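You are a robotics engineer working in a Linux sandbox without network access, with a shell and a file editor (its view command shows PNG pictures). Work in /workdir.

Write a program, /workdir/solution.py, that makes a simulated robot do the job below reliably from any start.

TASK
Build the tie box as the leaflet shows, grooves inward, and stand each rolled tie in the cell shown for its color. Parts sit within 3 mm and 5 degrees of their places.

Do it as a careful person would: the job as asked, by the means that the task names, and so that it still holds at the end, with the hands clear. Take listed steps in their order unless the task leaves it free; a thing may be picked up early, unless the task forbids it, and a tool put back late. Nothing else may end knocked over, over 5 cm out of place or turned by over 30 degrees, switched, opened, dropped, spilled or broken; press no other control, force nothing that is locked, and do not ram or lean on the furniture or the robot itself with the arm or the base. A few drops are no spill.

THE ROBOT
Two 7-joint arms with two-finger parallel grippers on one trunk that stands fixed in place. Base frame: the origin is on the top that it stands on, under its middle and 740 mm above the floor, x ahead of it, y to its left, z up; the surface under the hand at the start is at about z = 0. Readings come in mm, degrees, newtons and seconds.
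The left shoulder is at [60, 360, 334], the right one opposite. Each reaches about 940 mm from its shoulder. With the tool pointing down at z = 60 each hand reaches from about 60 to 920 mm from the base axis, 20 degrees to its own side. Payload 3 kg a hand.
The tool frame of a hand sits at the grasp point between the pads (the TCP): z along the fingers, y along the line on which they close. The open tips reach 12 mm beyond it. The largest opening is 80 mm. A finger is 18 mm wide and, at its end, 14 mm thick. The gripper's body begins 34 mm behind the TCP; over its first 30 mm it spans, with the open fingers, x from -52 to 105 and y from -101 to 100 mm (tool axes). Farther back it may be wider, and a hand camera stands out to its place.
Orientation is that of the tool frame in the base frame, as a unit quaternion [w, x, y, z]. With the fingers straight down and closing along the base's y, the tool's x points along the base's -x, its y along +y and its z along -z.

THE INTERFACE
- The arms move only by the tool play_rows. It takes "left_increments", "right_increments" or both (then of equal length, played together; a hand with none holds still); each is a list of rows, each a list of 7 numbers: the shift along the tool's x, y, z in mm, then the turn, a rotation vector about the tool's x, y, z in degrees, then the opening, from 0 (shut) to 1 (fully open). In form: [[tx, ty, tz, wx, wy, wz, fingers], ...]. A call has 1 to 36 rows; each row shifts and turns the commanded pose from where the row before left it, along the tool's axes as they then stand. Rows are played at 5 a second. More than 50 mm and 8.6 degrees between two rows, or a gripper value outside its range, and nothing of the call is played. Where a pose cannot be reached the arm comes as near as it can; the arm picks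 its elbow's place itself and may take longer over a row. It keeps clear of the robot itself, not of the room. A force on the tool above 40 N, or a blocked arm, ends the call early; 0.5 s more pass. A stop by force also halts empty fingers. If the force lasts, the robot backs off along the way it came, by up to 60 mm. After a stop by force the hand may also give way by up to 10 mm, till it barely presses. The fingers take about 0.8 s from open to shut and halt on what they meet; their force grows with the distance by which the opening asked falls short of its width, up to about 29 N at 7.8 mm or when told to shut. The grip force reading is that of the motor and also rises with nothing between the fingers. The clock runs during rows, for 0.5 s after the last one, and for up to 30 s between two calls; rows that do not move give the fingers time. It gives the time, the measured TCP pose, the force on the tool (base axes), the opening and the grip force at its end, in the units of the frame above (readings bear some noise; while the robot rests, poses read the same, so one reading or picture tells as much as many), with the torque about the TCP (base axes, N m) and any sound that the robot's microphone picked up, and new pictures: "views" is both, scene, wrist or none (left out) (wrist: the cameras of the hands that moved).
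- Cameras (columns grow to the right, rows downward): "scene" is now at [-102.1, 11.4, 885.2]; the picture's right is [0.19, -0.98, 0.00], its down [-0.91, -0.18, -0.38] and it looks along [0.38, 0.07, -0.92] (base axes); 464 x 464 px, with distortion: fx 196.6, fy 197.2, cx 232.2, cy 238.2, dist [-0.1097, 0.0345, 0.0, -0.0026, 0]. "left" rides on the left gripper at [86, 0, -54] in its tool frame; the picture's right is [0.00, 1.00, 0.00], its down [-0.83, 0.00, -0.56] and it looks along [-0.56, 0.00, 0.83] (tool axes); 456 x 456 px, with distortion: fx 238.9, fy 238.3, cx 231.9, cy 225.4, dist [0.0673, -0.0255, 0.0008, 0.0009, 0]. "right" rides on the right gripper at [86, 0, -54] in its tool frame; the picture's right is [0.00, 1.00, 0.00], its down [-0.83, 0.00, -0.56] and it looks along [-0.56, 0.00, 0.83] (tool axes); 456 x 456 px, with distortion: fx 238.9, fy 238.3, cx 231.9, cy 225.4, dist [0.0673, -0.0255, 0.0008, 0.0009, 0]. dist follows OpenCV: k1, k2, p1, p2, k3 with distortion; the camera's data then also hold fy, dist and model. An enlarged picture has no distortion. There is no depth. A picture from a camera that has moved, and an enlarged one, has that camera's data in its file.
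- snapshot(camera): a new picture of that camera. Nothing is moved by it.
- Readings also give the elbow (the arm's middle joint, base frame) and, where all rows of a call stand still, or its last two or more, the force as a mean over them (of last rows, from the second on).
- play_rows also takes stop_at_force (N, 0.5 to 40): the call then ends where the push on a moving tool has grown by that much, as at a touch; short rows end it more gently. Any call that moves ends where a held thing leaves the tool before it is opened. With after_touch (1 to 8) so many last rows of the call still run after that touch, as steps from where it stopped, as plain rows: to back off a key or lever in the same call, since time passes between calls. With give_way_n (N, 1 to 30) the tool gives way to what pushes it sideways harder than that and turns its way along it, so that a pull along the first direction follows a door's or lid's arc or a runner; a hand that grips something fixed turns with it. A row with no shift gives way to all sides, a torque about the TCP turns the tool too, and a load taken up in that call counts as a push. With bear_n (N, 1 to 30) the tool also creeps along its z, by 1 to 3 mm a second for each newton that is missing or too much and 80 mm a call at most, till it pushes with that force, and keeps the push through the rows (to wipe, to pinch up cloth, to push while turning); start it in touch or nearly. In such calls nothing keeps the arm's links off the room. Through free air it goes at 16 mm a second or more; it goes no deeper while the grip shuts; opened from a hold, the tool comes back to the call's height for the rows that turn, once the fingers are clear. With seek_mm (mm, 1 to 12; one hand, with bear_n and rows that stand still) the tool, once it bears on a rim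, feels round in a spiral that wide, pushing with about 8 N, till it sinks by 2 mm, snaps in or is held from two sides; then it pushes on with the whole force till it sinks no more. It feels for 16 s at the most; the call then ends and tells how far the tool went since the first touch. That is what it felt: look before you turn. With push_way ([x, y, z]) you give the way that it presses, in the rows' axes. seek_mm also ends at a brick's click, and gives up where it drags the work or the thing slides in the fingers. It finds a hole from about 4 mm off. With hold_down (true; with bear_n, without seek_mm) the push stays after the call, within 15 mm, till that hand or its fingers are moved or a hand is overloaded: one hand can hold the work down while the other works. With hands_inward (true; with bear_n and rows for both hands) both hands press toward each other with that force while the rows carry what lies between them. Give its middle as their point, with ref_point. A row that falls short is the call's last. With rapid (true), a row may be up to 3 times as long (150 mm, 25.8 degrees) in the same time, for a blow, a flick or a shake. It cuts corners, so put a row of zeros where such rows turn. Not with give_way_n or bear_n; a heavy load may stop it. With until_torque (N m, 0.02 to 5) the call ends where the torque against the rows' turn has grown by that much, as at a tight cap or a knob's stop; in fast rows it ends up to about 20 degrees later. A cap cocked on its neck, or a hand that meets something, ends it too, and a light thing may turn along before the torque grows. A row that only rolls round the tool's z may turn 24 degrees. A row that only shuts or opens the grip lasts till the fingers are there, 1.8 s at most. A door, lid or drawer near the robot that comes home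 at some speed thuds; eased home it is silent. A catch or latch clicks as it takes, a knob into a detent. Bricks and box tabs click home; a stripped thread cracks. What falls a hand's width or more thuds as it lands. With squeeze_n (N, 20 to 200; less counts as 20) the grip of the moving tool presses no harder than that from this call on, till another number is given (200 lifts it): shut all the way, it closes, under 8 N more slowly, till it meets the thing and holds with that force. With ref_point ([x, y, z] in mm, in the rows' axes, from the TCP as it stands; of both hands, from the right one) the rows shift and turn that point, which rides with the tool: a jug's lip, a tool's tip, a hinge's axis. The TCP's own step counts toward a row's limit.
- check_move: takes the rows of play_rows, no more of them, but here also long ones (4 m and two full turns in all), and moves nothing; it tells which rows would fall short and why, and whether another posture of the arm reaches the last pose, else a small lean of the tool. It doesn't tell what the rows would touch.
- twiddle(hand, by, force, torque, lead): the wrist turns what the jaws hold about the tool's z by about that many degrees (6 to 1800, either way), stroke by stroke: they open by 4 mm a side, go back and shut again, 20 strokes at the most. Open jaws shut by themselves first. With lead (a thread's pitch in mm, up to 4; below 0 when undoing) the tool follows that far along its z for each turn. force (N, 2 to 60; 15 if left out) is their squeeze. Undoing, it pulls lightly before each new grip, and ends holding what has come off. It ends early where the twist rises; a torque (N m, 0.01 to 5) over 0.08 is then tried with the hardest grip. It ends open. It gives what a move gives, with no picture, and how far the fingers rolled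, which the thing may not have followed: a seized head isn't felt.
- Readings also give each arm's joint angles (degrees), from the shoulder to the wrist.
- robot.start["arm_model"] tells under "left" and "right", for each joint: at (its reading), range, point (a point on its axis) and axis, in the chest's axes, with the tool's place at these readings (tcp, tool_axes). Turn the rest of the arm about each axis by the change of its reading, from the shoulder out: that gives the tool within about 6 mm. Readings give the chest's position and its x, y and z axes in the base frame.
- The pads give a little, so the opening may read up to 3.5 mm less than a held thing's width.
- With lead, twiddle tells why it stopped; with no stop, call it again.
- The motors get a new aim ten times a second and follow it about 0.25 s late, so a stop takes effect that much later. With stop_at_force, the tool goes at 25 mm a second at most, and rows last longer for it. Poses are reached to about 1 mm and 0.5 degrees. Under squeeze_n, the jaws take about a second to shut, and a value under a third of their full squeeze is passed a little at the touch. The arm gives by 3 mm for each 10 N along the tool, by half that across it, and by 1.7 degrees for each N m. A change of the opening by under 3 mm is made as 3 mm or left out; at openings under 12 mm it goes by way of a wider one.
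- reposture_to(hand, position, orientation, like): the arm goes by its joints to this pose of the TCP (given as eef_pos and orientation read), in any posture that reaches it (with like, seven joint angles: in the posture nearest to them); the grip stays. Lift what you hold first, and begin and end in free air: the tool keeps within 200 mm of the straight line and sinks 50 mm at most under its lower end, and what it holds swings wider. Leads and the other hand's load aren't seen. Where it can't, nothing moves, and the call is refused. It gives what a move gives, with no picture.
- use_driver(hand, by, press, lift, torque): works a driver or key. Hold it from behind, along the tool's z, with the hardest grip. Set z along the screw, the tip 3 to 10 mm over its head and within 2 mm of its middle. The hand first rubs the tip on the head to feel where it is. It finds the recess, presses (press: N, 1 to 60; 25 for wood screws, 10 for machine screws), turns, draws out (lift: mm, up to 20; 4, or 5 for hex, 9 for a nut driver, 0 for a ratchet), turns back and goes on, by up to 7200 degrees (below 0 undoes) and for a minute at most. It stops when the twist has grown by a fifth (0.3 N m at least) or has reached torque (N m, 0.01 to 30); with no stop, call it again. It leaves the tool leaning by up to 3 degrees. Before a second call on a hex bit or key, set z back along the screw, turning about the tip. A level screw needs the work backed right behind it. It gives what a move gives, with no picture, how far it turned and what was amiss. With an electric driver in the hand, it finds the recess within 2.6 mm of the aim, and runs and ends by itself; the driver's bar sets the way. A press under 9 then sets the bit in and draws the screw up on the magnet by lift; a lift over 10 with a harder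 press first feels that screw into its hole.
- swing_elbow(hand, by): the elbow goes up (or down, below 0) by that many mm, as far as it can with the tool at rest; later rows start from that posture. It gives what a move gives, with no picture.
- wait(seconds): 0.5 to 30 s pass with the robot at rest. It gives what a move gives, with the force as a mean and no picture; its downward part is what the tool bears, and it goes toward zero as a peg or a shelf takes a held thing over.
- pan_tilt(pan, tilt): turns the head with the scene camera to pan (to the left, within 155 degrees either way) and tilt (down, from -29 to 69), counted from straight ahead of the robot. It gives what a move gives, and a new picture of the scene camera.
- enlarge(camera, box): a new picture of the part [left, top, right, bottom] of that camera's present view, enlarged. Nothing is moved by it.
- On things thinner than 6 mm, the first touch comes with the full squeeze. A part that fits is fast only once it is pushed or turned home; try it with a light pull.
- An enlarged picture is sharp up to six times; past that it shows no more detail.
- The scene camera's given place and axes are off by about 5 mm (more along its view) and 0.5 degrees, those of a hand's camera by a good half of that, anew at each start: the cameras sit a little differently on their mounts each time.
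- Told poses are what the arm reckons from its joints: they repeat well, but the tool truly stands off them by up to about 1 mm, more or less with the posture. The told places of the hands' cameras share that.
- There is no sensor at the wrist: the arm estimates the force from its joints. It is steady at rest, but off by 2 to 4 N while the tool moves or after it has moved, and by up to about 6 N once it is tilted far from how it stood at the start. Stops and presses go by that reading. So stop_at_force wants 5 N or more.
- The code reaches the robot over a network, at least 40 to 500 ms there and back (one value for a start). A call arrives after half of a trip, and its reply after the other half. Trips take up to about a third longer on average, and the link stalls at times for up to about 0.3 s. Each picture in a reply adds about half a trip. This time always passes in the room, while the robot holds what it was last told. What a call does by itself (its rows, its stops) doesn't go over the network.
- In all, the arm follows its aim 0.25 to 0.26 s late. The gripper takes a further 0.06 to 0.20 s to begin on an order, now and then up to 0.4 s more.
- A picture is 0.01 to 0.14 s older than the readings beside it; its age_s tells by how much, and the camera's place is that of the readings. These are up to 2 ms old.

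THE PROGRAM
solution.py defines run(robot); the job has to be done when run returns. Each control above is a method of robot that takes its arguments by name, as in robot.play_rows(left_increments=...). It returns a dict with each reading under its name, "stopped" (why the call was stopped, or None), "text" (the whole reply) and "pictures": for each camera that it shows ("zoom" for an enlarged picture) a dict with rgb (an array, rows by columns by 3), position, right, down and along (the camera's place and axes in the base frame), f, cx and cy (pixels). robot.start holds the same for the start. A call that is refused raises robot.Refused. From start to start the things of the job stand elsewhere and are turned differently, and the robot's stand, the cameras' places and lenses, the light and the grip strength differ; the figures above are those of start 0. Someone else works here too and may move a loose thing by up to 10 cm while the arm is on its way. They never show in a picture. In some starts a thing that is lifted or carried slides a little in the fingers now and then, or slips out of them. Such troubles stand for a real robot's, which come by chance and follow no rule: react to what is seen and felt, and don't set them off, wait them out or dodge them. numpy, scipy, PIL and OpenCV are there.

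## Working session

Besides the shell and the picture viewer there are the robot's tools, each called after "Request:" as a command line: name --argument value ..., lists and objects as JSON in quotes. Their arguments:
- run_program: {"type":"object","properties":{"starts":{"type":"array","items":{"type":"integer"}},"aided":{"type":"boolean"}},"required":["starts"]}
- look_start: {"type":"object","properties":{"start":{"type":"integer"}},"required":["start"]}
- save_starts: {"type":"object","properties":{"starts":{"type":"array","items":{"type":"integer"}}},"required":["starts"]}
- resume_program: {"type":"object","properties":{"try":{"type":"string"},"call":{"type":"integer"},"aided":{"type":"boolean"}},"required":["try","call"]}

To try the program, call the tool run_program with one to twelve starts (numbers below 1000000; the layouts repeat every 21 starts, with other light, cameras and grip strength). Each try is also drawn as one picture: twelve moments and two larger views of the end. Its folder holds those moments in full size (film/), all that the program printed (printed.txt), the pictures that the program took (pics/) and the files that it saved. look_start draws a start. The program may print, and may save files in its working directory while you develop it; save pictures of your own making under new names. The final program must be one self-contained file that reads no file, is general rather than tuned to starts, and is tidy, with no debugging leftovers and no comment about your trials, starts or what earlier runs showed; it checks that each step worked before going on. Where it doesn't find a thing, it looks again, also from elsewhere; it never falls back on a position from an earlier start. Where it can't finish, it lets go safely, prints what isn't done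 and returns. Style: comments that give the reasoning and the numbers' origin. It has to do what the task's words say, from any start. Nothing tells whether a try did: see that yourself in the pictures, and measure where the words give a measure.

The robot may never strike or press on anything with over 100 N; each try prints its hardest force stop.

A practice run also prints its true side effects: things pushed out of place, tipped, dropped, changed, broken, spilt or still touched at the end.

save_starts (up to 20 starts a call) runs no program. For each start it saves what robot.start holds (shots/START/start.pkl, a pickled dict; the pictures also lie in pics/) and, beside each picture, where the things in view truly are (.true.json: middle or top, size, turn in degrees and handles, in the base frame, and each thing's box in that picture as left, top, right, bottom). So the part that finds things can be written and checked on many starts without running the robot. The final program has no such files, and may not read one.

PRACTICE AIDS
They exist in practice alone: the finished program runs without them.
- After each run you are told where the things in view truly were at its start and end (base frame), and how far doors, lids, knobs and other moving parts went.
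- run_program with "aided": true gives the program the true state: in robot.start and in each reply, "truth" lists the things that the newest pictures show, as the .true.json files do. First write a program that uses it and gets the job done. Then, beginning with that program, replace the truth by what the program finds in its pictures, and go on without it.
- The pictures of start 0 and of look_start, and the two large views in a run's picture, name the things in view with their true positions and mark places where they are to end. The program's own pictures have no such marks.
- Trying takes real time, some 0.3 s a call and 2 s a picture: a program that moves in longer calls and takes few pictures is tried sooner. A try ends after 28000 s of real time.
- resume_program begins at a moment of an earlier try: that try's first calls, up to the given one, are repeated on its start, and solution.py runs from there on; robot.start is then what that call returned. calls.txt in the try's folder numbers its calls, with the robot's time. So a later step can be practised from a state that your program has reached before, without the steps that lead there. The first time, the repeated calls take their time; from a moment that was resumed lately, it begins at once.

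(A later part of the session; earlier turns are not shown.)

```bash
cd /workdir && cat src/e_vision.py
```

```text
# ---------------------------------------------------------------------------------------------- finding things by colour

# Colours as measured against the table top, which takes out each camera's cast and exposure:
# log(red / green), log(blue / green), the tolerance of these two, and the range of log(brightness).
COLOURS = {
    'table': (0, 0, .09, -1, .7), 'red': (1.15, .2, .42, -2, .5), 'blue': (-.25, .75, .3, -2, .5),
    'yellow': (.33, -.95, .3, -1.2, .8), 'green': (-.6, -.3, .27, -2, .2), 'purple': (.52, .8, .27, -2, .5),
    'white': (.12, .1, .08, -.25, 1.2), 'felt': (.17, .02, .08, -.3, .6), 'post': (.38, -.36, .16, -1.3, .6),
    'dark wood': (.44, -.14, .17, -1.5, -.2), 'red wood': (.75, -.35, .24, -2.2, .1), 'pale wood': (.27, -.25, .13, -.9, .7),
    'teal': (-.7, .05, .3, -2, 0)}
CELL = 4    # of the grid on which things are searched; it covers the table
GRID = np.stack(np.meshgrid(np.arange(-140, 760, CELL), np.arange(-820, 900, CELL), indexing='ij'), -1).astype(float)


def look_up(values, points):
    """What a map on the grid holds at these points."""
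    return Picture.sample(values.astype(np.float32), (points[..., 1::-1] - GRID[0, 0, ::-1]) / CELL)


def tints(picture):
    """The picture in the terms of COLOURS."""
    colours = picture.colours()
    table = norm(colours[..., :2] - picture.green) < .07
    return colours - (np.median(colours[table], 0) if table.mean() > .02 else (*picture.green, np.median(colours[..., 2])))


def likeness(tint, colour):
    red, blue, tolerance, dark, bright = COLOURS[colour]
    lit = np.clip(np.minimum(tint[..., 2] - dark, bright - tint[..., 2]) / .15 + .5, 0, 1)
    return (np.clip(2.5 - 1.5 * norm(tint[..., :2] - (red, blue)) / tolerance, 0, 1) * lit).astype(np.float32)


def covered(picture, points, solids, grow):
    """Which points are hidden in the picture by the robot or by one of the solids."""
    rays = points - picture.eye
    hidden = np.zeros(len(points), bool)
    for solid in solids:
        hidden |= solid.hides(picture.eye, points, grow)
    for solid, margin in picture.screens:
        hidden |= solid.hides(picture.eye, points, margin)
    centres, lengths = picture.spheres[:, :3] - picture.eye, norm(rays)[:, None]
    along = np.clip(rays / lengths @ centres.T, 0, lengths)
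    misses = norm(centres) ** 2 - 2 * along * (rays / lengths @ centres.T) + along ** 2
    return hidden | (misses < picture.spheres[:, 3] ** 2).any(1)


class Evidence:
    """Where on the table some pictures show which colour, leaving out the robot and the things already explained."""

    def __init__(self, pictures):
        self.pictures, self.tints = pictures, [tints(picture) for picture in pictures]
        pixels = lattice(*[np.arange(1.5, len(pictures[0].rgb) + 8, 4)] * 2, [0])[:, 1::-1]
        self.grounds = [picture.on_level(pixels, 0) for picture in pictures]
        self.hidden = [covered(picture, ground, [], 0) for picture, ground in zip(pictures, self.grounds)]

    def explain(self, solids):
        for picture, ground, hidden in zip(self.pictures, self.grounds, self.hidden):
            for solid in solids:
                hidden |= solid.hides(picture.eye, ground, 4)

    def level(self, colour, z):
        """How much each cell of the grid, at height z, looks like the colour, and whether it is seen at all."""
        total = np.zeros(GRID.shape, np.float32)
        for picture, tint, hidden in zip(self.pictures, self.tints, self.hidden):
            side = round(len(hidden) ** .5)
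            seen = cv2.resize(1 - hidden.reshape(side, side).astype(np.float32), None, fx=4, fy=4)[:len(tint), :len(tint)]
            corner = np.r_[GRID[0, 0], z] - picture.eye
            rays = picture.pose[:3, :3].T @ np.c_[(0, CELL, 0), (CELL, 0, 0), corner]
            lens = np.array([[picture.f, 0, picture.centre[0]], [0, picture.f, picture.centre[1]], [0, 0, 1]])
            warped = cv2.warpPerspective(np.dstack([likeness(tint, colour) * seen, seen]), lens @ rays, GRID.shape[1::-1],
                                         flags=cv2.INTER_LINEAR | cv2.WARP_INVERSE_MAP)
            total += warped * ((GRID - GRID[0, 0]) @ picture.pose[:2, 2] + corner @ picture.pose[:3, 2] > 0)[..., None]
        return total[..., 0] / np.maximum(total[..., 1], 1), np.minimum(total[..., 1], 1)

    def patch(self, colour, allowed):
        """The place with most of that colour on it, and what share of a square of 20 mm that is."""
        share = np.where(allowed, cv2.blur(self.level(colour, 12)[0], (5, 5)), 0)
        return share.max(), GRID[np.unravel_index(share.argmax(), share.shape)]

    def best(self, shape, allowed=True, rest=np.eye(4), turns=None):
        """The score (1 at best) and the pose of the best match.  What is not seen counts a little for it."""
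        layers = {}
        for colour, weight, points in shape.marks:
            for x, y, z in apply(rest, points):
                layers.setdefault((colour, round(z / 2) * 2), []).append((x, y, weight / len(points)))
        maps = {key: self.level(*key) for key in layers}
        maps = {key: like + .3 * (1 - seen) for key, (like, seen) in maps.items()}
        half = int(max(norm(np.array(points)[:, :2]).max() for points in layers.values()) / CELL) + 1
        found = []
        for turn in turns or shape.turns:
            score = 0
            for key, points in layers.items():
                kernel = np.zeros((2 * half + 1,) * 2, np.float32)
                cells = np.round(np.array(points)[:, :2] @ rot(2, turn)[:2, :2].T / CELL).astype(int) + half
                np.add.at(kernel, tuple(cells.T), np.array(points)[:, 2])
                score = score + cv2.filter2D(maps[key], -1, kernel, borderType=cv2.BORDER_REPLICATE)
            score = np.where(allowed, cv2.GaussianBlur(score, (3, 3), 0), -1)
            at = np.unravel_index(score.argmax(), score.shape)
            found.append((float(score[at]), upright(*GRID[at], 0, turn) @ rest))
        return max(found, key=lambda match: match[0])


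# ---------------------------------------------------------------------------------------------- measuring things by edges

def gradients(picture):
    """The colour gradients along the picture's columns and rows, and the least one that stands for an edge."""
    if picture.gradients is None:
        smooth = cv2.GaussianBlur(picture.rgb, (0, 0), .9)
        du, dv = (cv2.Sobel(smooth, -1, *order, scale=1 / 8) for order in ((1, 0), (0, 1)))
        grain = np.percentile(np.hypot(norm(du), norm(dv)), 30)
        picture.gradients = du, dv, 1.5 * grain + .008 * smooth.mean(-1)
    return picture.gradients


def visible_edges(picture, shape, pose, solids, spacing):
    """Points about `spacing` pixels apart on those edges that the picture should show, and their directions."""
    edges, eye = shape.edges, apply(inv(pose), picture.eye)
    ends = picture.pixels(apply(pose, edges))
    counts = np.clip(norm(ends[:, 1] - ends[:, 0]) / spacing, 0, 200).round().astype(int)
    index = np.repeat(np.arange(len(edges)), counts)
    share = np.concatenate([(np.arange(count) + .5) / max(count, 1) for count in counts])
    ways = edges[index, 1] - edges[index, 0]
    points = edges[index, 0] + share[:, None] * ways
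    placed = apply(pose, points)
    keep = picture.inside(picture.pixels(placed), 4) & ((placed - picture.eye) @ picture.pose[:3, 2] > 15)
    for solid in shape.blocks:
        keep &= ~solid.hides(eye, points, -.3)
    keep[keep] = ~covered(picture, placed[keep], solids, .7)
    return points[keep], ways[keep] / norm(ways[keep])[:, None]


def normals_of(picture, pose, points, ways):
    pixels = picture.pixels(apply(pose, points))
    along = picture.pixels(apply(pose, points + ways)) - pixels
    return pixels, along[:, ::-1] * (-1, 1) / (norm(along)[:, None] + 1e-9)


def search(picture, shape, pose, ranges, solids):
    """Tries a grid of shifts and turns within `ranges`, then finer ones, for the pose whose edges lie best on
    the picture's.  Returns the length of edge that agrees, in pixels, and that pose."""
    du, dv, floor = gradients(picture)
    uu, vv, uv = (du * du).sum(-1), (dv * dv).sum(-1), (du * dv).sum(-1)
    # Edges as vectors of twice their angle, so that they can be blurred; strong ones count no more than clear ones.
    field = np.dstack([uu - vv, 2 * uv]) / (uu + vv + (2.5 * floor) ** 2)[..., None]
    pixel = norm(apply(pose, (0, 0, shape.height / 2)) - picture.eye) / picture.f
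    levers = np.r_[1, 1, 1, np.radians([max(shape.size, shape.height) * .7] * 2 + [shape.size * .7])]
    spans = np.array(ranges) * levers
    while True:
        step = max(spans.max() / (80, 18, 5, 3)[(spans > 0).sum() - 1], .8 * pixel)
        points, ways = visible_edges(picture, shape, pose, solids, max(5, step / pixel))
        if len(points) < 6:
            return 0, pose
        moves = np.array(list(itertools.product(*[np.linspace(-s, s, 2 * int(np.ceil(s / step)) + 1) for s in spans]))) / levers
        turns = pose[:3, :3] @ Rotation.from_rotvec(moves[:, 3:], degrees=True).as_matrix()
        pixels = picture.pixels(points @ np.swapaxes(turns, 1, 2) + apply(pose, moves[:, None, :3]))
        x, y = normals_of(picture, pose, points, ways)[1].T
        blurred = cv2.GaussianBlur(field, (0, 0), max(.6 * step / pixel, .6))
        scores = (picture.sample(blurred, pixels) * np.c_[x * x - y * y, 2 * x * y]).sum((1, 2))
        pose = pose @ motion(moves[scores.argmax()])
        if step <= 1.5 * pixel:
            return 5 * scores.max(), pose
        spans = np.minimum(spans, 1.5 * step)


def match_edges(picture, shape, pose, solids, reach):
    """For points on the model's edges, the nearest edge in the picture within `reach` pixels across them.

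    Returns the points that have one, the normals, the edges' places along these, and the directions of all edges tried.
    """
    points, ways = visible_edges(picture, shape, pose, solids, 4)
    if not len(points):
        return points, np.zeros((0, 2)), np.zeros(0), ways
    pixels, normals = normals_of(picture, pose, points, ways)
    du, dv, floor = gradients(picture)
    steps = np.arange(-reach - .5, reach + .6, .5)
    probes = pixels[:, None, None] + normals[:, None, None] * steps[:, None, None] + (normals[:, ::-1] * (-1, 1))[:, None, None] * [[-1.5], [0], [1.5]]
    across = norm((picture.sample(du, probes) * normals[:, 0, None, None, None] + picture.sample(dv, probes) * normals[:, 1, None, None, None]).mean(2))
    across /= picture.sample(floor, pixels)[:, None]
    before, here, after = across[:, :-2], across[:, 1:-1], across[:, 2:]
    merit = np.where((here > before) & (here >= after) & (here > 1.3), np.sqrt(here) * np.exp(-(steps[1:-1] / reach) ** 2), 0)
    rows, best = np.arange(len(points)), merit.argmax(1)
    before, here, after = before[rows, best], here[rows, best], after[rows, best]
    offsets = steps[1:-1][best] + .25 * (before - after) / np.minimum(before - 2 * here + after, -1e-6)
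    found = merit.max(1) > 0
    return points[found], normals[found], ((pixels * normals).sum(1) + offsets)[found], np.vstack([ways[found], ways[~found]])


def misfit(picture, pose, matches):
    points, normals, places, _ = matches
    return (picture.pixels(apply(pose, points)) * normals).sum(1) - places


def fit(pictures, shape, pose, spread, solids, prior=None):
    """Refines a nearly right pose.  `spread` tells how far it may be off `prior` along and about its own axes.

    Returns the pose, the share of its visible edges that lie on edges of the pictures, and their length in pixels.
    A wrong pose may well fit all edges of one direction, so the share is held to that of the worse direction.
    """
    prior, spread = pose if prior is None else prior, np.maximum(spread, 1e-3)
    for reach in 4, 3, 2:
        matches = [match_edges(picture, shape, pose, solids, reach) for picture in pictures]
        for _ in range(3):
            errors = np.array([np.concatenate([misfit(picture, pose @ motion(v), m) for picture, m in zip(pictures, matches)])
                               for v in np.vstack([np.zeros(6), .01 * np.eye(6)])])
            J, weights = (errors[1:] - errors[0]) / .01, 1 / (1 + (errors[0] / (.25 * reach)) ** 2)
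            pose = pose @ motion(np.linalg.solve(J * weights @ J.T + np.diag(spread ** -2.),
                                                 difference(pose, prior) / spread ** 2 - J * weights @ errors[0]))
    agreeing = np.abs(errors[0]) < 1.2
    tried, good = np.vstack([m[3] for m in matches]), np.vstack([m[3][:len(m[0])] for m in matches])[agreeing]
    few = 4 + len(tried) / 12    # so few points of a direction prove nothing
    by_direction = ((good ** 2).sum(0) + few) / ((tried ** 2).sum(0) + few)
    return pose, min(len(good) / max(len(tried), 1), by_direction[:2].min() + .1), 4 * len(good)


def find_roll(picture, pose, reach, solids):
    """Finds the middle of a tie's top, round which the lines of its spiral run, within `reach` mm of the pose.

    Returns the pose and how well the edges there run round it: 0.55 to 0.8 on a tie, under 0.25 elsewhere.
    """
    step, radius = .5, 22
    span = np.arange(-reach - radius, reach + radius + .1, step)
    points = apply(pose, lattice(span, span, [75]))
    pixels = picture.pixels(points)
    top = np.log(picture.sample(picture.rgb.max(-1), pixels) + 3).reshape(len(span), -1)
    slope = np.stack(np.gradient(cv2.GaussianBlur(top, (0, 0), 1.2)), -1) @ (1, 1j)
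    seen = (picture.inside(pixels) & ~covered(picture, points, solids, 1)).reshape(top.shape)
    around = lattice(*[np.arange(-radius, radius + .1, step)] * 2, [0]) @ (1, 1j, 0)
    band = (np.abs(around) > 6) & (np.abs(around) < radius)
    kernel = (band * np.exp(-2j * np.angle(around))).reshape(round(len(around) ** .5), -1) / band.sum()
    scores = fftconvolve(seen * slope ** 2 / (np.abs(slope) ** 2 + .02 ** 2), kernel, 'valid').real
    best = np.array(np.unravel_index(scores.argmax(), scores.shape))
    return pose @ frame((*(best * step - reach), 0)), scores.max()


def calibrate(camera, pictures, base, solids, camera_spread, base_spread):
    """Finds how the camera truly sits, from pictures of the base, and corrects the base's pose with it."""
    matches = []
    for picture in pictures:
        pose = search(picture, BASE, base.pose, (34, 34, 0, 0, 0, 5), solids)[1]
        pose = search(picture, BASE, pose, (8, 8, 10, 0, 0, 1), solids)[1]
        pose, share, length = fit([picture], BASE, pose, (9, 9, 6, 1, 1, 3), solids)
        if share < .75 or length < 100:
            raise Trouble(f'the {camera.name} camera does not see the base clearly')
        matches.append(match_edges(picture, BASE, pose, solids, 2))
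    # Besides, each view may be off a little by itself, as the arm's told poses are.
    spread = np.r_[camera_spread, base_spread, np.tile([.3] * 3 + [.06] * 3, len(pictures))]

    def errors(scaled):
        v = (scaled * spread).reshape(-1, 6)
        for picture, own in zip(pictures, v[2:]):
            picture.pose = picture.told @ motion(v[0] + own)
        pixels = np.concatenate([misfit(picture, base.pose @ motion(v[1]), m) for picture, m in zip(pictures, matches)])
        return np.r_[np.arcsinh(3 * pixels) / 3, scaled]

    result = least_squares(errors, np.zeros(len(spread)))
    v = (result.x * spread).reshape(-1, 6)
    if np.abs(v[2:, :3]).max() > 1.5:
        raise Trouble(f'the views of the {camera.name} camera do not agree')
    camera.correction, base.pose = motion(v[0]), base.pose @ motion(v[1])
    for picture in pictures:
        picture.pose = picture.told @ camera.correction
    return result, v


# ---------------------------------------------------------------------------------------------- parts that have fallen

def votes(picture, colour, things, on_table, spot):
    """For every second pixel: how far the view is free, and how well (up to 1) or badly (down to -1) a part of
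    that colour would explain the pixel, compared with what is known to be there."""
    tint, ground = tints(picture)[::2, ::2], picture.ground(2)
    # The gaps of a tie's spiral and its stripes, up to 5 mm wide, are filled in.
    side = 2 * round(1.25 * picture.f / norm(picture.eye - spot)) + 1
    like = cv2.morphologyEx(likeness(tint, colour), cv2.MORPH_CLOSE, np.ones((side, side))).ravel()
    tint, free = tint.reshape(-1, 3), np.ones(len(ground))
    known = likeness(tint, 'table')
    for thing in things:
        entry = np.min([solid.entry(picture.eye, ground, 1) for solid in thing.solids], 0)
        front = entry < free
        free[front] = entry[front]
        known[front] = np.max([likeness(tint[front], mark[0]) for mark in thing.shape.marks], 0)
    hidden = covered(picture, ground, [], 0) | (look_up(on_table, ground) < 1)    # the floor is as brown as the parts
    layers = np.c_[free * norm(ground - picture.eye), ~hidden * (like - np.maximum(known, .4 - like))]
    return layers.astype(np.float32).reshape(round(len(ground) ** .5), -1, 2)


def find_anyhow(pictures, shape, things, on_table, spot, reach):
    """Finds a part by its colour in pictures from different sides, however it lies within `reach` mm of the spot.

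    Many random poses each climb to where the part's outline covers most of its colour; the worst drop out on the way.
    Returns the best score (about 1 if all is seen well) and the last few poses.
    """
    random, hull = np.random.default_rng(0), shape.hull[0]
    skin = apply(hull.pose, random.uniform(-1, 1, (20000, 3)) * (hull.half + 1))
    skin = skin[np.abs(hull.distance(skin)) < 1][:700]
    normals = np.stack([hull.distance(skin + d) - hull.distance(skin - d) for d in .05 * np.eye(3)], -1) * 10
    skin -= normals * hull.distance(skin)[:, None] + hull.pose[:3, 3]
    sharp = [votes(picture, shape.marks[0][0], things, on_table, (*spot, 20)) for picture in pictures]

    def blurred(mm):
        sigmas = [max(mm * picture.f / norm(picture.eye - (*spot, 20)) / 2, .5) for picture in pictures]
        return [np.dstack([layers[..., 0], cv2.GaussianBlur(layers[..., 1], (0, 0), sigma)]) for layers, sigma in zip(sharp, sigmas)]

    def score(maps, points, normals=None):
        total = 0
        for picture, layers in zip(pictures, maps):
            rays, pixels = picture.eye - points, picture.pixels(points)
            free, vote = np.moveaxis(picture.sample(layers, pixels / 2), -1, 0)
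            facing = 1 if normals is None else np.maximum((normals * rays).sum(-1), 0) / norm(rays)
            total = total + facing * vote * (picture.inside(pixels) & (norm(rays) < free + 5))
        return 4 * total.mean(-1) / len(pictures)    # a convex body shows a quarter of its skin

    middles = random.uniform((*(spot - reach), 3), (*(spot + reach), 110), (40000, 3))
    middles = middles[np.argsort(-score(blurred(3), middles[:, None]))[random.integers(600, size=800) ** 2 // 600]]
    turns = Rotation.random(800, random_state=0).as_matrix()
    turns[::2] = rot(2, random.uniform(0, 360, 400)) @ rot(0, random.choice((0, 90), 400))    # standing or lying flat
    levers = np.sqrt((hull.half ** 2).sum() - hull.half ** 2)
    for step, keep in (14, 400), (10, 200), (7, 100), (5, 50), (3, 24), (2, 12), (1, 6):
        maps, count = blurred(step / 2), int(100 + 600 / step)
        for _ in range(5):
            moves = random.normal(0, step, (len(middles), 6, 6)) * (random.random((len(middles), 6, 6)) < .5)
            moves[:, 0] = 0
            middles = middles[:, None] + moves[..., :3]
            turns = turns[:, None] @ Rotation.from_rotvec(moves[..., 3:].reshape(-1, 3) / levers).as_matrix().reshape(-1, 6, 3, 3)
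            axes, up = np.swapaxes(turns, -1, -2), np.abs(turns[..., 2, :])
            lowest = up @ (hull.half - (hull.radius, hull.radius, 0)) + hull.radius * norm(up[..., :2])
            middles[..., 2] = np.maximum(middles[..., 2], lowest)    # nothing sinks into the table
            scores = score(maps, skin[:count] @ axes + middles[..., None, :], normals[:count] @ axes)
            best = np.arange(len(scores)), scores.argmax(1)
            middles, turns, scores = middles[best], turns[best], scores[best]
        order = np.argsort(-scores)[:keep]
        middles, turns = middles[order], turns[order]
    return scores.max(), [frame(middle, R) @ inv(shape.middle) for middle, R in zip(middles, turns)]


def top_shows(picture, pose, solids):
    """1 if the picture shows a post's brass dot or its socket where the pose has them, -1 if the other way round, else 0."""
    for sign, z in (1, POST.height), (-1, 0):
        points = apply(pose, np.vstack([core(2, [z]), ring([(-8, -8), (-8, 0), (0, -8), (-8, 8), (8, -8)], [z])]))
        ray, pixels = picture.eye - points[0], picture.pixels(points)
        if sign * pose[:3, 2] @ ray > .25 * norm(ray) and picture.inside(pixels).all() and not covered(picture, points, solids, 0).any():
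            blue = picture.sample(tints(picture), pixels)[:, 1]
            return sign if blue[:9].mean() - blue[9:].mean() < -.22 else -sign    # the dot has 0.4 to 0.8 less than the wood
    return 0


def at_rest(shape, pose, tolerance):
    """The pose in which the part lies or stands flat on the table or the base, if that is within the tolerance."""
    if shape.round:
        pose = pose @ upright(0, 0, 0, np.degrees(np.arctan2(pose[2, 1], pose[2, 0])))
    up = pose[2, :3]
    face = np.sign(up) * (np.abs(up) == np.abs(up).max())
    R = pose[:3, :3] @ Rotation.align_vectors([up], [face])[0].as_matrix()
    rest = upright(*(pose @ shape.middle)[:2, 3]) @ shape.resting(R)
    points = shape.edges.reshape(-1, 3)
    off, z = min((norm(apply(raised(rest, z), points) - apply(pose, points)).max(), z) for z in (0, FLOOR))
    return raised(rest, z) if off < tolerance else pose


def measure_anyhow(pictures, shape, poses, solids):
    """Picks the best of some rough poses by the part's edges, and tells which way round it is.  None if none fits."""
    if shape.round:    # a tie's two ends are alike
        pose = poses[0] if poses[0][2, 2] > 0 else shape.turned_over(poses[0], rot(0, 180))
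        return at_rest(shape, pose, 8)

    def best(poses):
        return max((fit(pictures, shape, pose, (4, 4, 4, 6, 6, 6), solids) for pose in poses), key=lambda result: result[1] * result[2])

    flips = rot(2, np.arange(0, 360, 90)) if shape is POST else [np.eye(3), *(rot(axis, 180) for axis in range(3))]
    pose = best([shape.turned_over(pose, R) for pose in poses for R in flips])[0]
    pose, share, length = best([shape.turned_over(pose, R) for R in flips])
    log('  anyhow %.2f %d' % (share, length), [top_shows(picture, pose, solids) for picture in pictures] if shape is POST else '')  #D
    if shape is POST and sum(top_shows(picture, pose, solids) for picture in pictures) < 0:
        pose = shape.turned_over(pose, POST_END_FOR_END)
    elif shape.thickness == 9 and pose[2, 2] < 0:    # a wall's two edges are alike
        pose = shape.turned_over(pose, rot(1, 180))
    return at_rest(shape, pose, 2.5) if share > .55 and length > 200 else None
```

```bash
cd /workdir && cat src/h_build.py
```

```text
# ---------------------------------------------------------------------------------------------- building

def rim_of(shape):
    """How far above its place a part's foot meets what it goes into: peg, posts or walls."""
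    return 14 if shape is POST else 60 if shape.thickness == 9 else 50


def ends_of(shape):
    return lattice((-shape.half[0], shape.half[0]), [0], [0])


def between_pads(shape, T):
    """The nearest pose to T, in the tool frame, in which a part lies flat and midway between the pads."""
    across = T[:3, :3] @ T[1, :3].round()
    R = Rotation.from_rotvec(np.cross(across, (0, 1, 0))).as_matrix() @ T[:3, :3]
    return frame((T @ shape.middle)[:3, 3] * (1, 0, 1), R) @ inv(shape.middle)


# Offsets to try where a part catches: it has 0.5 mm of play to each side.
SIDEWAYS = 0, 0, .5, -.5, .9, -.9, 1.4, -1.4
AROUND = np.vstack([(0, 0), circle(.7, 4), circle(1.2, 8)[1::2], circle(1.4, 4)])
WORTH_ADJUSTING = .65    # of the task's tolerance; the rest is about what the measuring may be off by


class Builder(Lookout):
    """Takes parts and puts them into the box."""

    def seated(self):
        return [thing for thing in self.things if thing.seat is not None]

    def put_base(self, pose):
        self.base.pose = pose
        for thing in self.seated():
            thing.pose = pose @ thing.seat

    def find_box(self, picture, reach=0, least=.5):
        """Measures the base with all that is built on it as one piece; tells whether `least` of its edges agree.

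        The box has many edges side by side, so a move of up to `reach` mm is believed only if it fits clearly better.
        """
        parts = [self.base] + [thing for thing in self.seated() if not thing.shape.round]
        shape, solids, guesses = together(parts, self.base.pose), self.hiders(*parts), [self.base.pose]
        if reach:
            guesses.append(search(picture, shape, level(self.base.pose), (reach, reach, 0, 0, 0, reach / 3), solids)[1])
        # Height and tilt are left as free as the arm's told pose is unsure.
        fits = [fit([picture], shape, guess, (3, 3, .4, .08, .08, .3), solids, level(guess)) for guess in guesses]
        pose, share, length = fits[-1] if fits[-1][2] > 1.1 * fits[0][2] else fits[0]
        log('  box %.2f %d' % (share, length), difference(self.base.pose, pose), 'z %.2f tilt %.2f' % (pose[2, 3], tilt_of(pose)))  #D
        if share > least:
            self.put_base(pose)
        return share > least

    def find_load(self, hand, picture, reach=0):
        """Measures how the held part lies between the pads; tells whether that worked.

        It turns there under a light touch but hardly slides, and seen from above the two look much alike.
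        So a slide, of up to `reach` mm, is believed only where it explains the picture clearly better.

        Of a board on edge only the outline shows well.  The light on its rounded edges makes its slope seem up to
        3 degrees off, but always by the same; so that error is noted while the board has not yet touched anything.
        """
        shape, solids = hand.held.shape, self.hiders(hand.held)
        on_edge = shape.long and hand.span == shape.thickness
        model = shape.outline(apply(inv(hand.gripped), CAMERA)) if on_edge else shape
        if on_edge and hand.slope_error is None:
            pose = fit([picture], model, hand.pose @ hand.gripped, (.4, .3, 0, .1, 0, .1), solids)[0]
            hand.gripped = hand.in_hand = between_pads(shape, inv(hand.pose) @ pose)
        model = together([Thing(hand.held.name, model, hand.gripped)], np.eye(4))    # so that it turns about the pads
        start = hand.pose @ frame(R=rot(1, hand.slope_error or 0)) @ hand.in_hand @ inv(hand.gripped)
        (pose, share, length), slid = fit([picture], model, start, (.15, .3, .15, .1, 3, .1), solids, hand.pose), False
        if reach and not (on_edge and share > .5):
            for guess in [start] + [search(picture, model, start, (r, 0, r, 0, r, 0), solids)[1] for r in (reach / 2, reach)]:
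                prior = hand.pose @ motion(difference(hand.pose, guess) * (1, 0, 1, 0, 1, 0))
                other = fit([picture], model, guess, (3, .3, 3, .1, 3, .1), solids, prior)
                if other[2] > (1 if slid else 1.1) * length:
                    (pose, share, length), slid = other, True
        log('  load %.2f %d' % (share, length), difference(hand.pose, pose), hand.slope_error and '%.1f' % hand.slope_error, 'SLID' * slid)  #D
        if share > .5:
            if slid or hand.slope_error is None:
                hand.slope_error = np.clip(difference(hand.pose, pose)[4], -3, 3) if on_edge and not slid else 0
            hand.in_hand = frame(R=rot(1, -hand.slope_error)) @ inv(hand.pose) @ pose @ hand.gripped
            if slid:
                hand.gripped = between_pads(shape, hand.in_hand)
        return share > .5

    def find_seat(self, thing, picture):
        """Measures how a part sits in the box.  Returns how well it shows: over 0.6 if well, under 0.4 if it is gone."""
        solids = self.hiders(thing)
        if thing.shape.round:
            pose, score = find_roll(picture, thing.pose, 10, solids)
            score *= 1.5
        else:
            # Height and lean hardly show from above, so they are held at those of a part that is home.
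            pose, score, length = fit([picture], thing.shape, thing.pose, (1, 1, .05, .1, .05, 2), solids,
                                      self.base.pose @ level(thing.seat, FLOOR))
            score = min(score, length / 160)
        if score > .6:
            thing.pose, thing.seat = pose, inv(self.base.pose) @ pose
        log('  seat', thing.name, '%.2f' % score, score > .6, difference(thing.place, thing.seat))  #D
        return score

    def inspect(self):
        """Measures each part of the box from above, and from other sides those that are not seen well."""
        scores, found = dict.fromkeys(self.seated(), 0), False
        for rank in range(4):
            hand = self.go_and_see(apply(self.base.pose, ring(PEGS, (FLOOR, 72))), 270, [self.base] + self.seated(), rank)
            picture = self.shoot(hand, apply(self.base.pose, ring(rectangle(140, 105), (0, 72))))
            # If the box has been moved, the felt's edges may pass for the base's; so at first only a very good fit counts.
            if self.find_box(picture, 6, .55 if rank else .72) or self.find_box(picture, 15, .72):
                scores, found = {thing: max(score, self.find_seat(thing, picture)) for thing, score in scores.items()}, True
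                self.put_base(level(self.base.pose))
                if min(scores.values(), default=1) > .6:
                    return
            else:
                self.put_base(self.search_moved([self.base] + self.seated(), self.base.pose))
        if not found:
            raise Trouble('cannot find the box')
        for thing, score in scores.items():
            if score < .45:
                self.forget(thing)

    def fitted(self, shape, place):
        """Where a part enters best, given how the parts that it goes into really stand."""
        if shape is POST:    # outward within its play, which leaves the walls more room
            return place @ frame((-.25, -.25, 0))
        if shape.round:
            return place
        ends = apply(place, ends_of(shape) + (0, 0, 50))
        for end in ends:
            holder = min(self.seated(), key=lambda thing: thing.shape.hull[0].moved(thing.place).distance(end))
            end[:] = apply(holder.seat @ inv(holder.place), end)
        return upright(*ends.mean(0)[:2], FLOOR, np.degrees(np.arctan2(*(ends[1] - ends[0])[1::-1])))

    def home(self, shape, place):
        """Where a part is pushed home.  A board draws its holders to the middle of their play, but a cross divider
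        has to meet the slot of the long one."""
        if shape is BOARDS['cross divider']:
            long, = self.named('long divider')
            return frame((long.seat @ inv(long.place) @ place - place)[:3, 3] * (1, 1, 0)) @ place
        return place if shape.long else self.fitted(shape, place)

    def take(self, thing, move):
        """Picks a part up as planned; False if things turn out to stand so that the plan no longer holds."""
        hand, shape, width = move.hand, thing.shape, span(thing.shape, move.grip)
        hand.grip(opening(shape, move.grip))
        self.travel(hand, move.pick[0])
        picture = self.shoot(hand)
        self.take_stock(hand, [picture])
        if thing in self.racked() and not self.find_rack(picture, 4, 1):
            self.search_rack()
            return False
        if thing not in self.things or not self.confirm(hand, thing):
            return False
        source = most_like(shape, thing.pose, move.source)
        grasp, off = source @ move.grip, difference(move.source, source)
        above = frame((move.pick[1] - move.source @ move.grip)[:3, 3]) @ grasp
        way = np.array([grasp + share * (above - grasp) for share in (0, .2, .4, .7, 1)])
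        if norm(off[:3]) > 15 or norm(off[3:]) > 8 or self.space(hand, hand.width, [thing]).hand_gap(way).min() < -1:
            return False
        if by_edges(shape, move.grip):    # they are thin, so the fingertips go down to what it lies on
            grasp = grasp @ frame((0, 0, 2.5))
        if not self.close_on(hand, above, grasp, width):
            self.forget(thing)
            return False
        self.things.remove(thing)
        hand.hold(thing, between_pads(shape, inv(hand.pose) @ source), width)
        hand.move(above)
        return True

    @staticmethod
    def close_on(hand, above, grasp, width):
        """Comes down from `above` and grips something of that width; False, and back up, if that is not what it meets."""
        before = hand.opening
        hand.move(above)
        hand.trim(.5)
        if hand.move(grasp, stop_at_force=8) or norm((hand.pose - grasp)[:3, 3]) < 5:
            hand.grip(0)
            log('gripped', hand.width, difference(grasp, hand.pose), hand.force)  #D
            if abs(hand.width - width + 1) < 3:
                return True
            hand.grip(before)
        log('MISSED', difference(grasp, hand.pose))  #D
        hand.move(above)
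        return False

    def let_go(self, hand, pose, lift):
        """Leaves the held part at that pose and withdraws by the shift `lift`."""
        thing, hand.held = hand.held, None
        thing.pose = pose
        self.things.append(thing)
        hand.grip(hand.span + LET_GO)
        hand.move(frame(lift) @ hand.aim)

    def watch_load(self, hand, reach=0):
        """Measures the held part anew, and returns the picture of the whole view."""
        if hand.has_lost_its_part():
            raise Trouble(f'the {hand.held.name} has slipped out')
        picture = self.shoot(hand)
        # A tie has no sharp outline, and with 7 mm of room to each side its pose at the grip is good enough.
        if not (hand.held.shape.round or self.find_load(hand, picture, reach) or self.find_load(hand, picture, 12)):
            raise Trouble(f'lost sight of the {hand.held.name}')
        if norm(difference(hand.taken, hand.in_hand)[3:]) > 14:    # the hand would have to lean too far to make up for it
            raise Trouble(f'the {hand.held.name} has turned in the fingers')
        return picture

    def watch(self, hand, reach=0):
        """Measures the held part and the box in one picture, so that errors of the arm and camera cancel."""
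        picture = self.watch_load(hand, reach)
        if not (self.find_box(picture, reach) or self.find_box(picture, 10)):
            raise Trouble('lost sight of the box')

    def offset(self, hand, seat, point):
        """How far a point of the held part is from where it would be at `seat`, in the part's axes."""
        return apply(inv(self.base.pose @ seat) @ hand.pose @ hand.in_hand, point) - point

    def carry(self, hand, *seats, **options):
        """Moves the held part through these poses in the base's frame."""
        return hand.move(*[self.base.pose @ seat @ inv(hand.in_hand) for seat in seats], **options)

    def hover(self, hand, path, point, tolerances):
        """Brings a point of the held part just above the rim; path(h) is the part's pose with that point h above it.

        The joints stick and slip, which scatters each approach by about 0.3 mm.  So it is repeated till one is good,
        always from above, since the joints then do not jump as they go on downward.
        """
        for _ in range(12):
            self.carry(hand, *map(path, (9, 6, 4, 2.5)))
            if (np.abs(self.offset(hand, path(2.5), point)) < tolerances).all():
                self.watch(hand)
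                if (np.abs(self.offset(hand, path(2.5), point)) < tolerances).all():
                    return
            log('  hover', self.offset(hand, path(2.5), point))  #D
            hand.trim(.5)

    def enter(self, hand, path, point, tolerances, nudges):
        """Pecks till a point of the held part has gone past the rim; path(h) is its pose with that point h above it."""
        for nudge in nudges:
            def nudged(height):
                return path(height) @ frame((*nudge, 0))

            self.hover(hand, nudged, point, tolerances)
            before = self.offset(hand, path(0), point)  #D
            self.carry(hand, nudged(-5.5), stop_at_force=8)
            self.watch(hand)
            after = self.offset(hand, path(0), point)  #D
            log('PECK', hand.held.name, np.array(point), nudge, before, after, 'IN' if after[2] < -2.8 else 'BLOCKED', hand.force)  #D
            if self.offset(hand, path(0), point)[2] < -2.8:
                return
            self.carry(hand, nudged(6))
            self.watch(hand, 4)
        raise Trouble(f'the {hand.held.name} does not go in')

    def enter_board(self, hand, rim):
        """Sets a board into its grooves one end at a time, since each has only 0.5 mm of play to either side.

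        The far end, which the camera cannot see, goes in first and short of its groove's bottom.  It is then pushed
        against that bottom, whose post or wall yields a little, and that leaves the near end room to swing down.
        """
        half = hand.held.shape.half
        way = -np.sign(hand.in_hand[0, 0])
        far = way * np.array([half[0], 0, 0])

        def sloping(along, far_height, near_height):
            slope = way * np.degrees(np.arcsin((near_height - far_height) / 2 / half[0]))
            return rim @ frame(far + (way * along, 0, far_height), rot(1, slope)) @ frame(-far)

        nudges = [(0, side) for side in SIDEWAYS]
        self.enter(hand, lambda height: sloping(-half[1] / 2.8, height, height + 11), far, (.7, .25, 1), nudges)
        self.enter(hand, lambda height: sloping(.7, -5.5, height), -far, (.55, .25, 1), nudges)

    def lower(self, hand, seat):
        """Pushes the held part home.  Where it catches, as a cross divider does at its slot, the hand feels for the way."""
        def height():    # straight below the pads, where it does not change if the part turns between them
            return self.offset(hand, seat, inv(hand.in_hand)[:3, 3] * (1, 0, 0))[2]

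        shape = hand.held.shape
        for attempt in range(4):
            slowly = [z for z in (5, 3.5, 2, 1, 0, -1, -2) if z < height()]    # for a soft landing
            self.carry(hand, *[raised(seat, z) for z in (height(), *slowly)], stop_at_force=8)
            log('LOWER', '%.1f' % height(), hand.force, bool(hand.stopped))  #D
            if height() < (10 if shape.round else 1.2 + attempt):    # a tie may have slid down in the fingers unseen
                return
            self.watch_load(hand)
            log('  ends', self.offset(hand, seat, ends_of(hand.held.shape)).ravel())  #D
            ends = self.offset(hand, seat, ends_of(shape))[:, 2]
            if ends.max() > rim_of(shape) - 3 or np.ptp(ends) > 14:    # one end has stayed on the rim
                break
            hand.bear_down(hand.aim, seek_mm=2)
            log('SEEK', '%.1f' % height(), hand.force, hand.stopped)  #D
            self.watch_load(hand)
            log('  ends', self.offset(hand, seat, ends_of(hand.held.shape)).ravel())  #D
            if height() < 1.2 + attempt:
                return
            # It goes on from where it has found its way, and is lifted a little so that it comes level again.
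            seat = seat @ frame(self.offset(hand, seat, np.zeros(3)) * (1, 1, 0) / 2)
            self.carry(hand, raised(seat, height() + 3), stop_at_force=12)
        raise Trouble(f'the {hand.held.name} does not go home')

    def insert(self, hand, move, place):
        """Carries the held part to its place in the box and leaves it there; tells whether it then shows there."""
        thing, shape = hand.held, hand.held.shape
        self.travel(hand, move.place[0])
        self.watch(hand, 6)
        place = most_like(shape, place, inv(self.base.pose) @ move.target)
        rim, seat = raised(self.fitted(shape, place), rim_of(shape)), self.home(shape, place)
        if shape.long:
            self.enter_board(hand, rim)
        elif shape is POST:    # the peg's tip is tapered
            self.enter(hand, lambda height: raised(rim, height), np.zeros(3), (.6, .6, 1), 1.7 * AROUND)
        else:
            self.hover(hand, lambda height: raised(rim, height + 2), np.zeros(3), (.8, .8, 2))
        self.lower(hand, seat)
        thing.place, thing.seat = place, seat
        self.let_go(hand, self.base.pose @ seat, (move.place[1] - move.target @ move.grip)[:3, 3])
        return self.review(hand, thing)

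    def review(self, hand, thing):
        """Measures a part of the box from just above it; tells whether it shows well."""
        picture = self.shoot(hand)
        seen = self.find_box(picture, 2) and self.find_seat(thing, picture) > .6
        self.put_base(level(self.base.pose))
        return seen

    @staticmethod
    def fault(thing):
        """How badly a part sits, as a share of the 3 mm and 5 degrees that the task allows."""
        off = difference(thing.place, thing.seat)
        return max(norm(off[:3]) / 3, norm(off[3:]) / 5)

    def adjust(self, thing):
        """Takes hold of a part that sits badly in the box and sets it right."""
        shape, goal = thing.shape, self.base.pose @ thing.place
        # The jaws close square to the part's place, which turns a twisted post back; there they stay over the walls.
        square = frame(thing.pose[:3, 3] + (0, 0, 13 * (shape is POST)), goal[:3, :3])
        grasps = [(cost, same @ grip) for cost, grip in grips(shape) for same in same_poses(shape, square)]
        width = shape.thickness + LET_GO + 2 * (shape is POST)
        hand, grasp, (posture, above) = self.approach(grasps, width, [thing], 72)
        log('===== adjust', thing.name, hand and hand.name, difference(thing.place, thing.seat))  #D
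        if hand is None:
            return
        hand.grip(width)
        self.travel(hand, posture)
        before = thing.pose
        self.review(hand, thing)
        grasp, above = (frame((thing.pose - before)[:3, 3]) @ pose for pose in (grasp, above))
        if self.fault(thing) < WORTH_ADJUSTING or not self.close_on(hand, above, grasp, shape.thickness):
            return
        shift = (self.base.pose @ thing.place - thing.pose)[:3, 3]
        if shape.round:
            hand.move(raised(grasp, 3), frame(shift + (0, 0, 3)) @ grasp)
        hand.move(frame(shift - (0, 0, 1.5)) @ grasp, step=1.5, stop_at_force=10)
        hand.grip(width)
        hand.move(frame(shift) @ above)
        thing.seat = thing.place
        self.put_base(self.base.pose)
        self.review(hand, thing)

    def tidy(self):
        """Checks every part of the box and sets right those that have used up most of their tolerance."""
        for last in False, False, False, True:
            self.inspect()
            faulty = [thing for thing in self.seated() if self.fault(thing) > (1 if last else WORTH_ADJUSTING)]
            if not faulty:
                return
            if last:
                raise Trouble('not seated: ' + ', '.join(thing.name for thing in faulty))
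            for thing in faulty:
                self.adjust(thing)
```

```bash
cd /workdir && cat tmp/g.sh; cat dev/replay.py | head -80; grep -n -E "FLIPPED|=====|locate|anyhow|SNAP" runs/032_start40/printed.txt | cut -c1-170 | head -70; ls runs/032_start40/pics | head -80 | tr '\n' ' '
```

```text
#!/bin/sh
grep -E '=====|DROPPED|^FALLEN |MISSED|FLIPPED|handed|^down|shoved|Trouble:|REFUSED|short by|blocked|limit|SLID' /workdir/runs/$1/log.txt | sed 's/array//g; s/np.float64//g; s/  */ /g; s/\. / /g; s/=====/=/; s/<run_path>.//' | cut -c1-${2:-150}
import sys,glob,pickle,builtins; sys.path.insert(0,'/workdir/dev')
builtins.log=print
from util import *; from truth import *; from draw import *
SH={'corner post':POST,'base':BASE,'rack':RACK,'leaflet':LEAFLET,'spray can':CAN,**BOARDS,**{c+' tie':s for c,s in TIES.items()}}
class R: pass
class Run:
    def __init__(s,run):
        s.dir=f'/workdir/runs/{run}'; s.st={}; f=open(s.dir+'/states.pkl','rb')
        fs=sorted(glob.glob(s.dir+'/pics/*zoom.png'),key=lambda f:int(f.split('/')[-1].split('_')[0]))
        ds=[]
        while True:
            try: ds.append(pickle.load(f))
            except EOFError: break
        for fn,d in zip(fs[len(fs)-len(ds):] if len(fs)>=len(ds) else fs,ds):
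            d['file']=fn; s.st[d['call']]=d
        s.start=start(0)
    @functools.cache
    def green(s,name):
        r=R(); r.start={'pictures':{name:load(glob.glob(s.dir+f'/pics/000_{name}.png')[0])}}; return Camera(r,name).green
    def at(s,call):
        d=s.st[call]; r=R(); r.start=s.start; j=Job(r); p=Picture(load(d['file']),green=s.green(d['hand'] or 'scene')); p.pose=d['pose']; p.told=d['told']; p.spheres=d['spheres']
        p.screens=[(Solid(a,b,c),m) for a,b,c,m in d['screens']]
        for n,T,place,seat in d['things']:
            t=Thing(n,SH[n],T); t.place,t.seat=place,seat; j.things.append(t)
            if n in('base','rack','leaflet'): setattr(j,n,t)
        hand=None
        for h,(T,q,w,held,ih) in zip(j.hands,d['hands']):
            h.pose,h.q,h.width,h.in_hand=T,q,w,ih
            if held: h.held=Thing(held,SH[held],T@ih)
            if h.name==d['hand']: hand=h
        for h,g in zip(j.hands,d.get('gripped',[])): h.gripped=g
        return j,hand,p
def show(j,h,p,scale=2):
    ts=[j.base]+j.seated()
    if h and h.held: h.held.pose=h.pose@h.in_hand; ts.append(h.held)
    return draw(p,ts,scale)
import io,zlib
def snapshot(run,call=None):
    """the job as it was at a SNAP line (the last one by default)"""
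    f=open(f'/workdir/runs/{run}/snaps.pkl','rb')
    while True:
        try: n,what,blob=pickle.load(f)
        except EOFError: break
        if n==call: break
    S={'post':POST,'base':BASE,'rack':RACK,'leaflet':LEAFLET,'can':CAN,**BOARDS,**TIES}
    class U(pickle.Unpickler):
        def persistent_load(s,p): return None if p[0]=='robot' else S[p[1]] if p[0]=='shape' else globals()[p[1]] if p[0]=='class' else np.zeros(p[1],np.float32)
    j=Job.__new__(Job); j.__dict__.update(U(io.BytesIO(zlib.decompress(blob))).load()[0]); return j
def topview(j,extra=(),s=.55):
    im=np.full((int(900*s),int(1500*s),3),255,np.uint8); px=lambda p:np.c_[(800-p[:,1])*s,(760-p[:,0])*s].astype(np.int32)
    for solid,c in [(x,(0,0,0)) for x in j.solids()+j.room]+[(x,(200,0,0)) for x in MAST[:3]+j.hands[0].arm.foot()+j.hands[1].arm.foot()]+[(x,(0,0,255)) for x in extra]:
        if solid.radius: P=np.array([(*(np.sign(c_)*(solid.half[:2]-solid.radius)+c_*solid.radius),z*solid.half[2]) for c_ in circle(1,16) for z in(-1,1)])
        else: P=lattice(*[(-h,h) for h in solid.half])
        cv2.polylines(im,[cv2.convexHull(px(apply(solid.pose,P)))],True,c,1)
    return im
187_zoom.json 187_zoom.png 197_zoom.json 197_zoom.png 198_zoom.json 198_zoom.png 202_zoom.json 202_zoom.png 203_zoom.json 203_zoom.png 214_zoom.json 214_zoom.png 220_zoom.json 220_zoom.png 238_zoom.json 238_zoom.png 239_zoom.json 239_zoom.png 256_zoom.json 256_zoom.png 257_zoom.json 257_zoom.png 270_zoom.json 270_zoom.png 276_zoom.json 276_zoom.png 293_zoom.json 293_zoom.png 294_zoom.json 294_zoom.png 309_zoom.json 309_zoom.png 315_zoom.json 315_zoom.png 327_zoom.json 327_zoom.png 328_zoom.json 328_zoom.png 344_zoom.json 344_zoom.png 350_zoom.json 350_zoom.png 
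```

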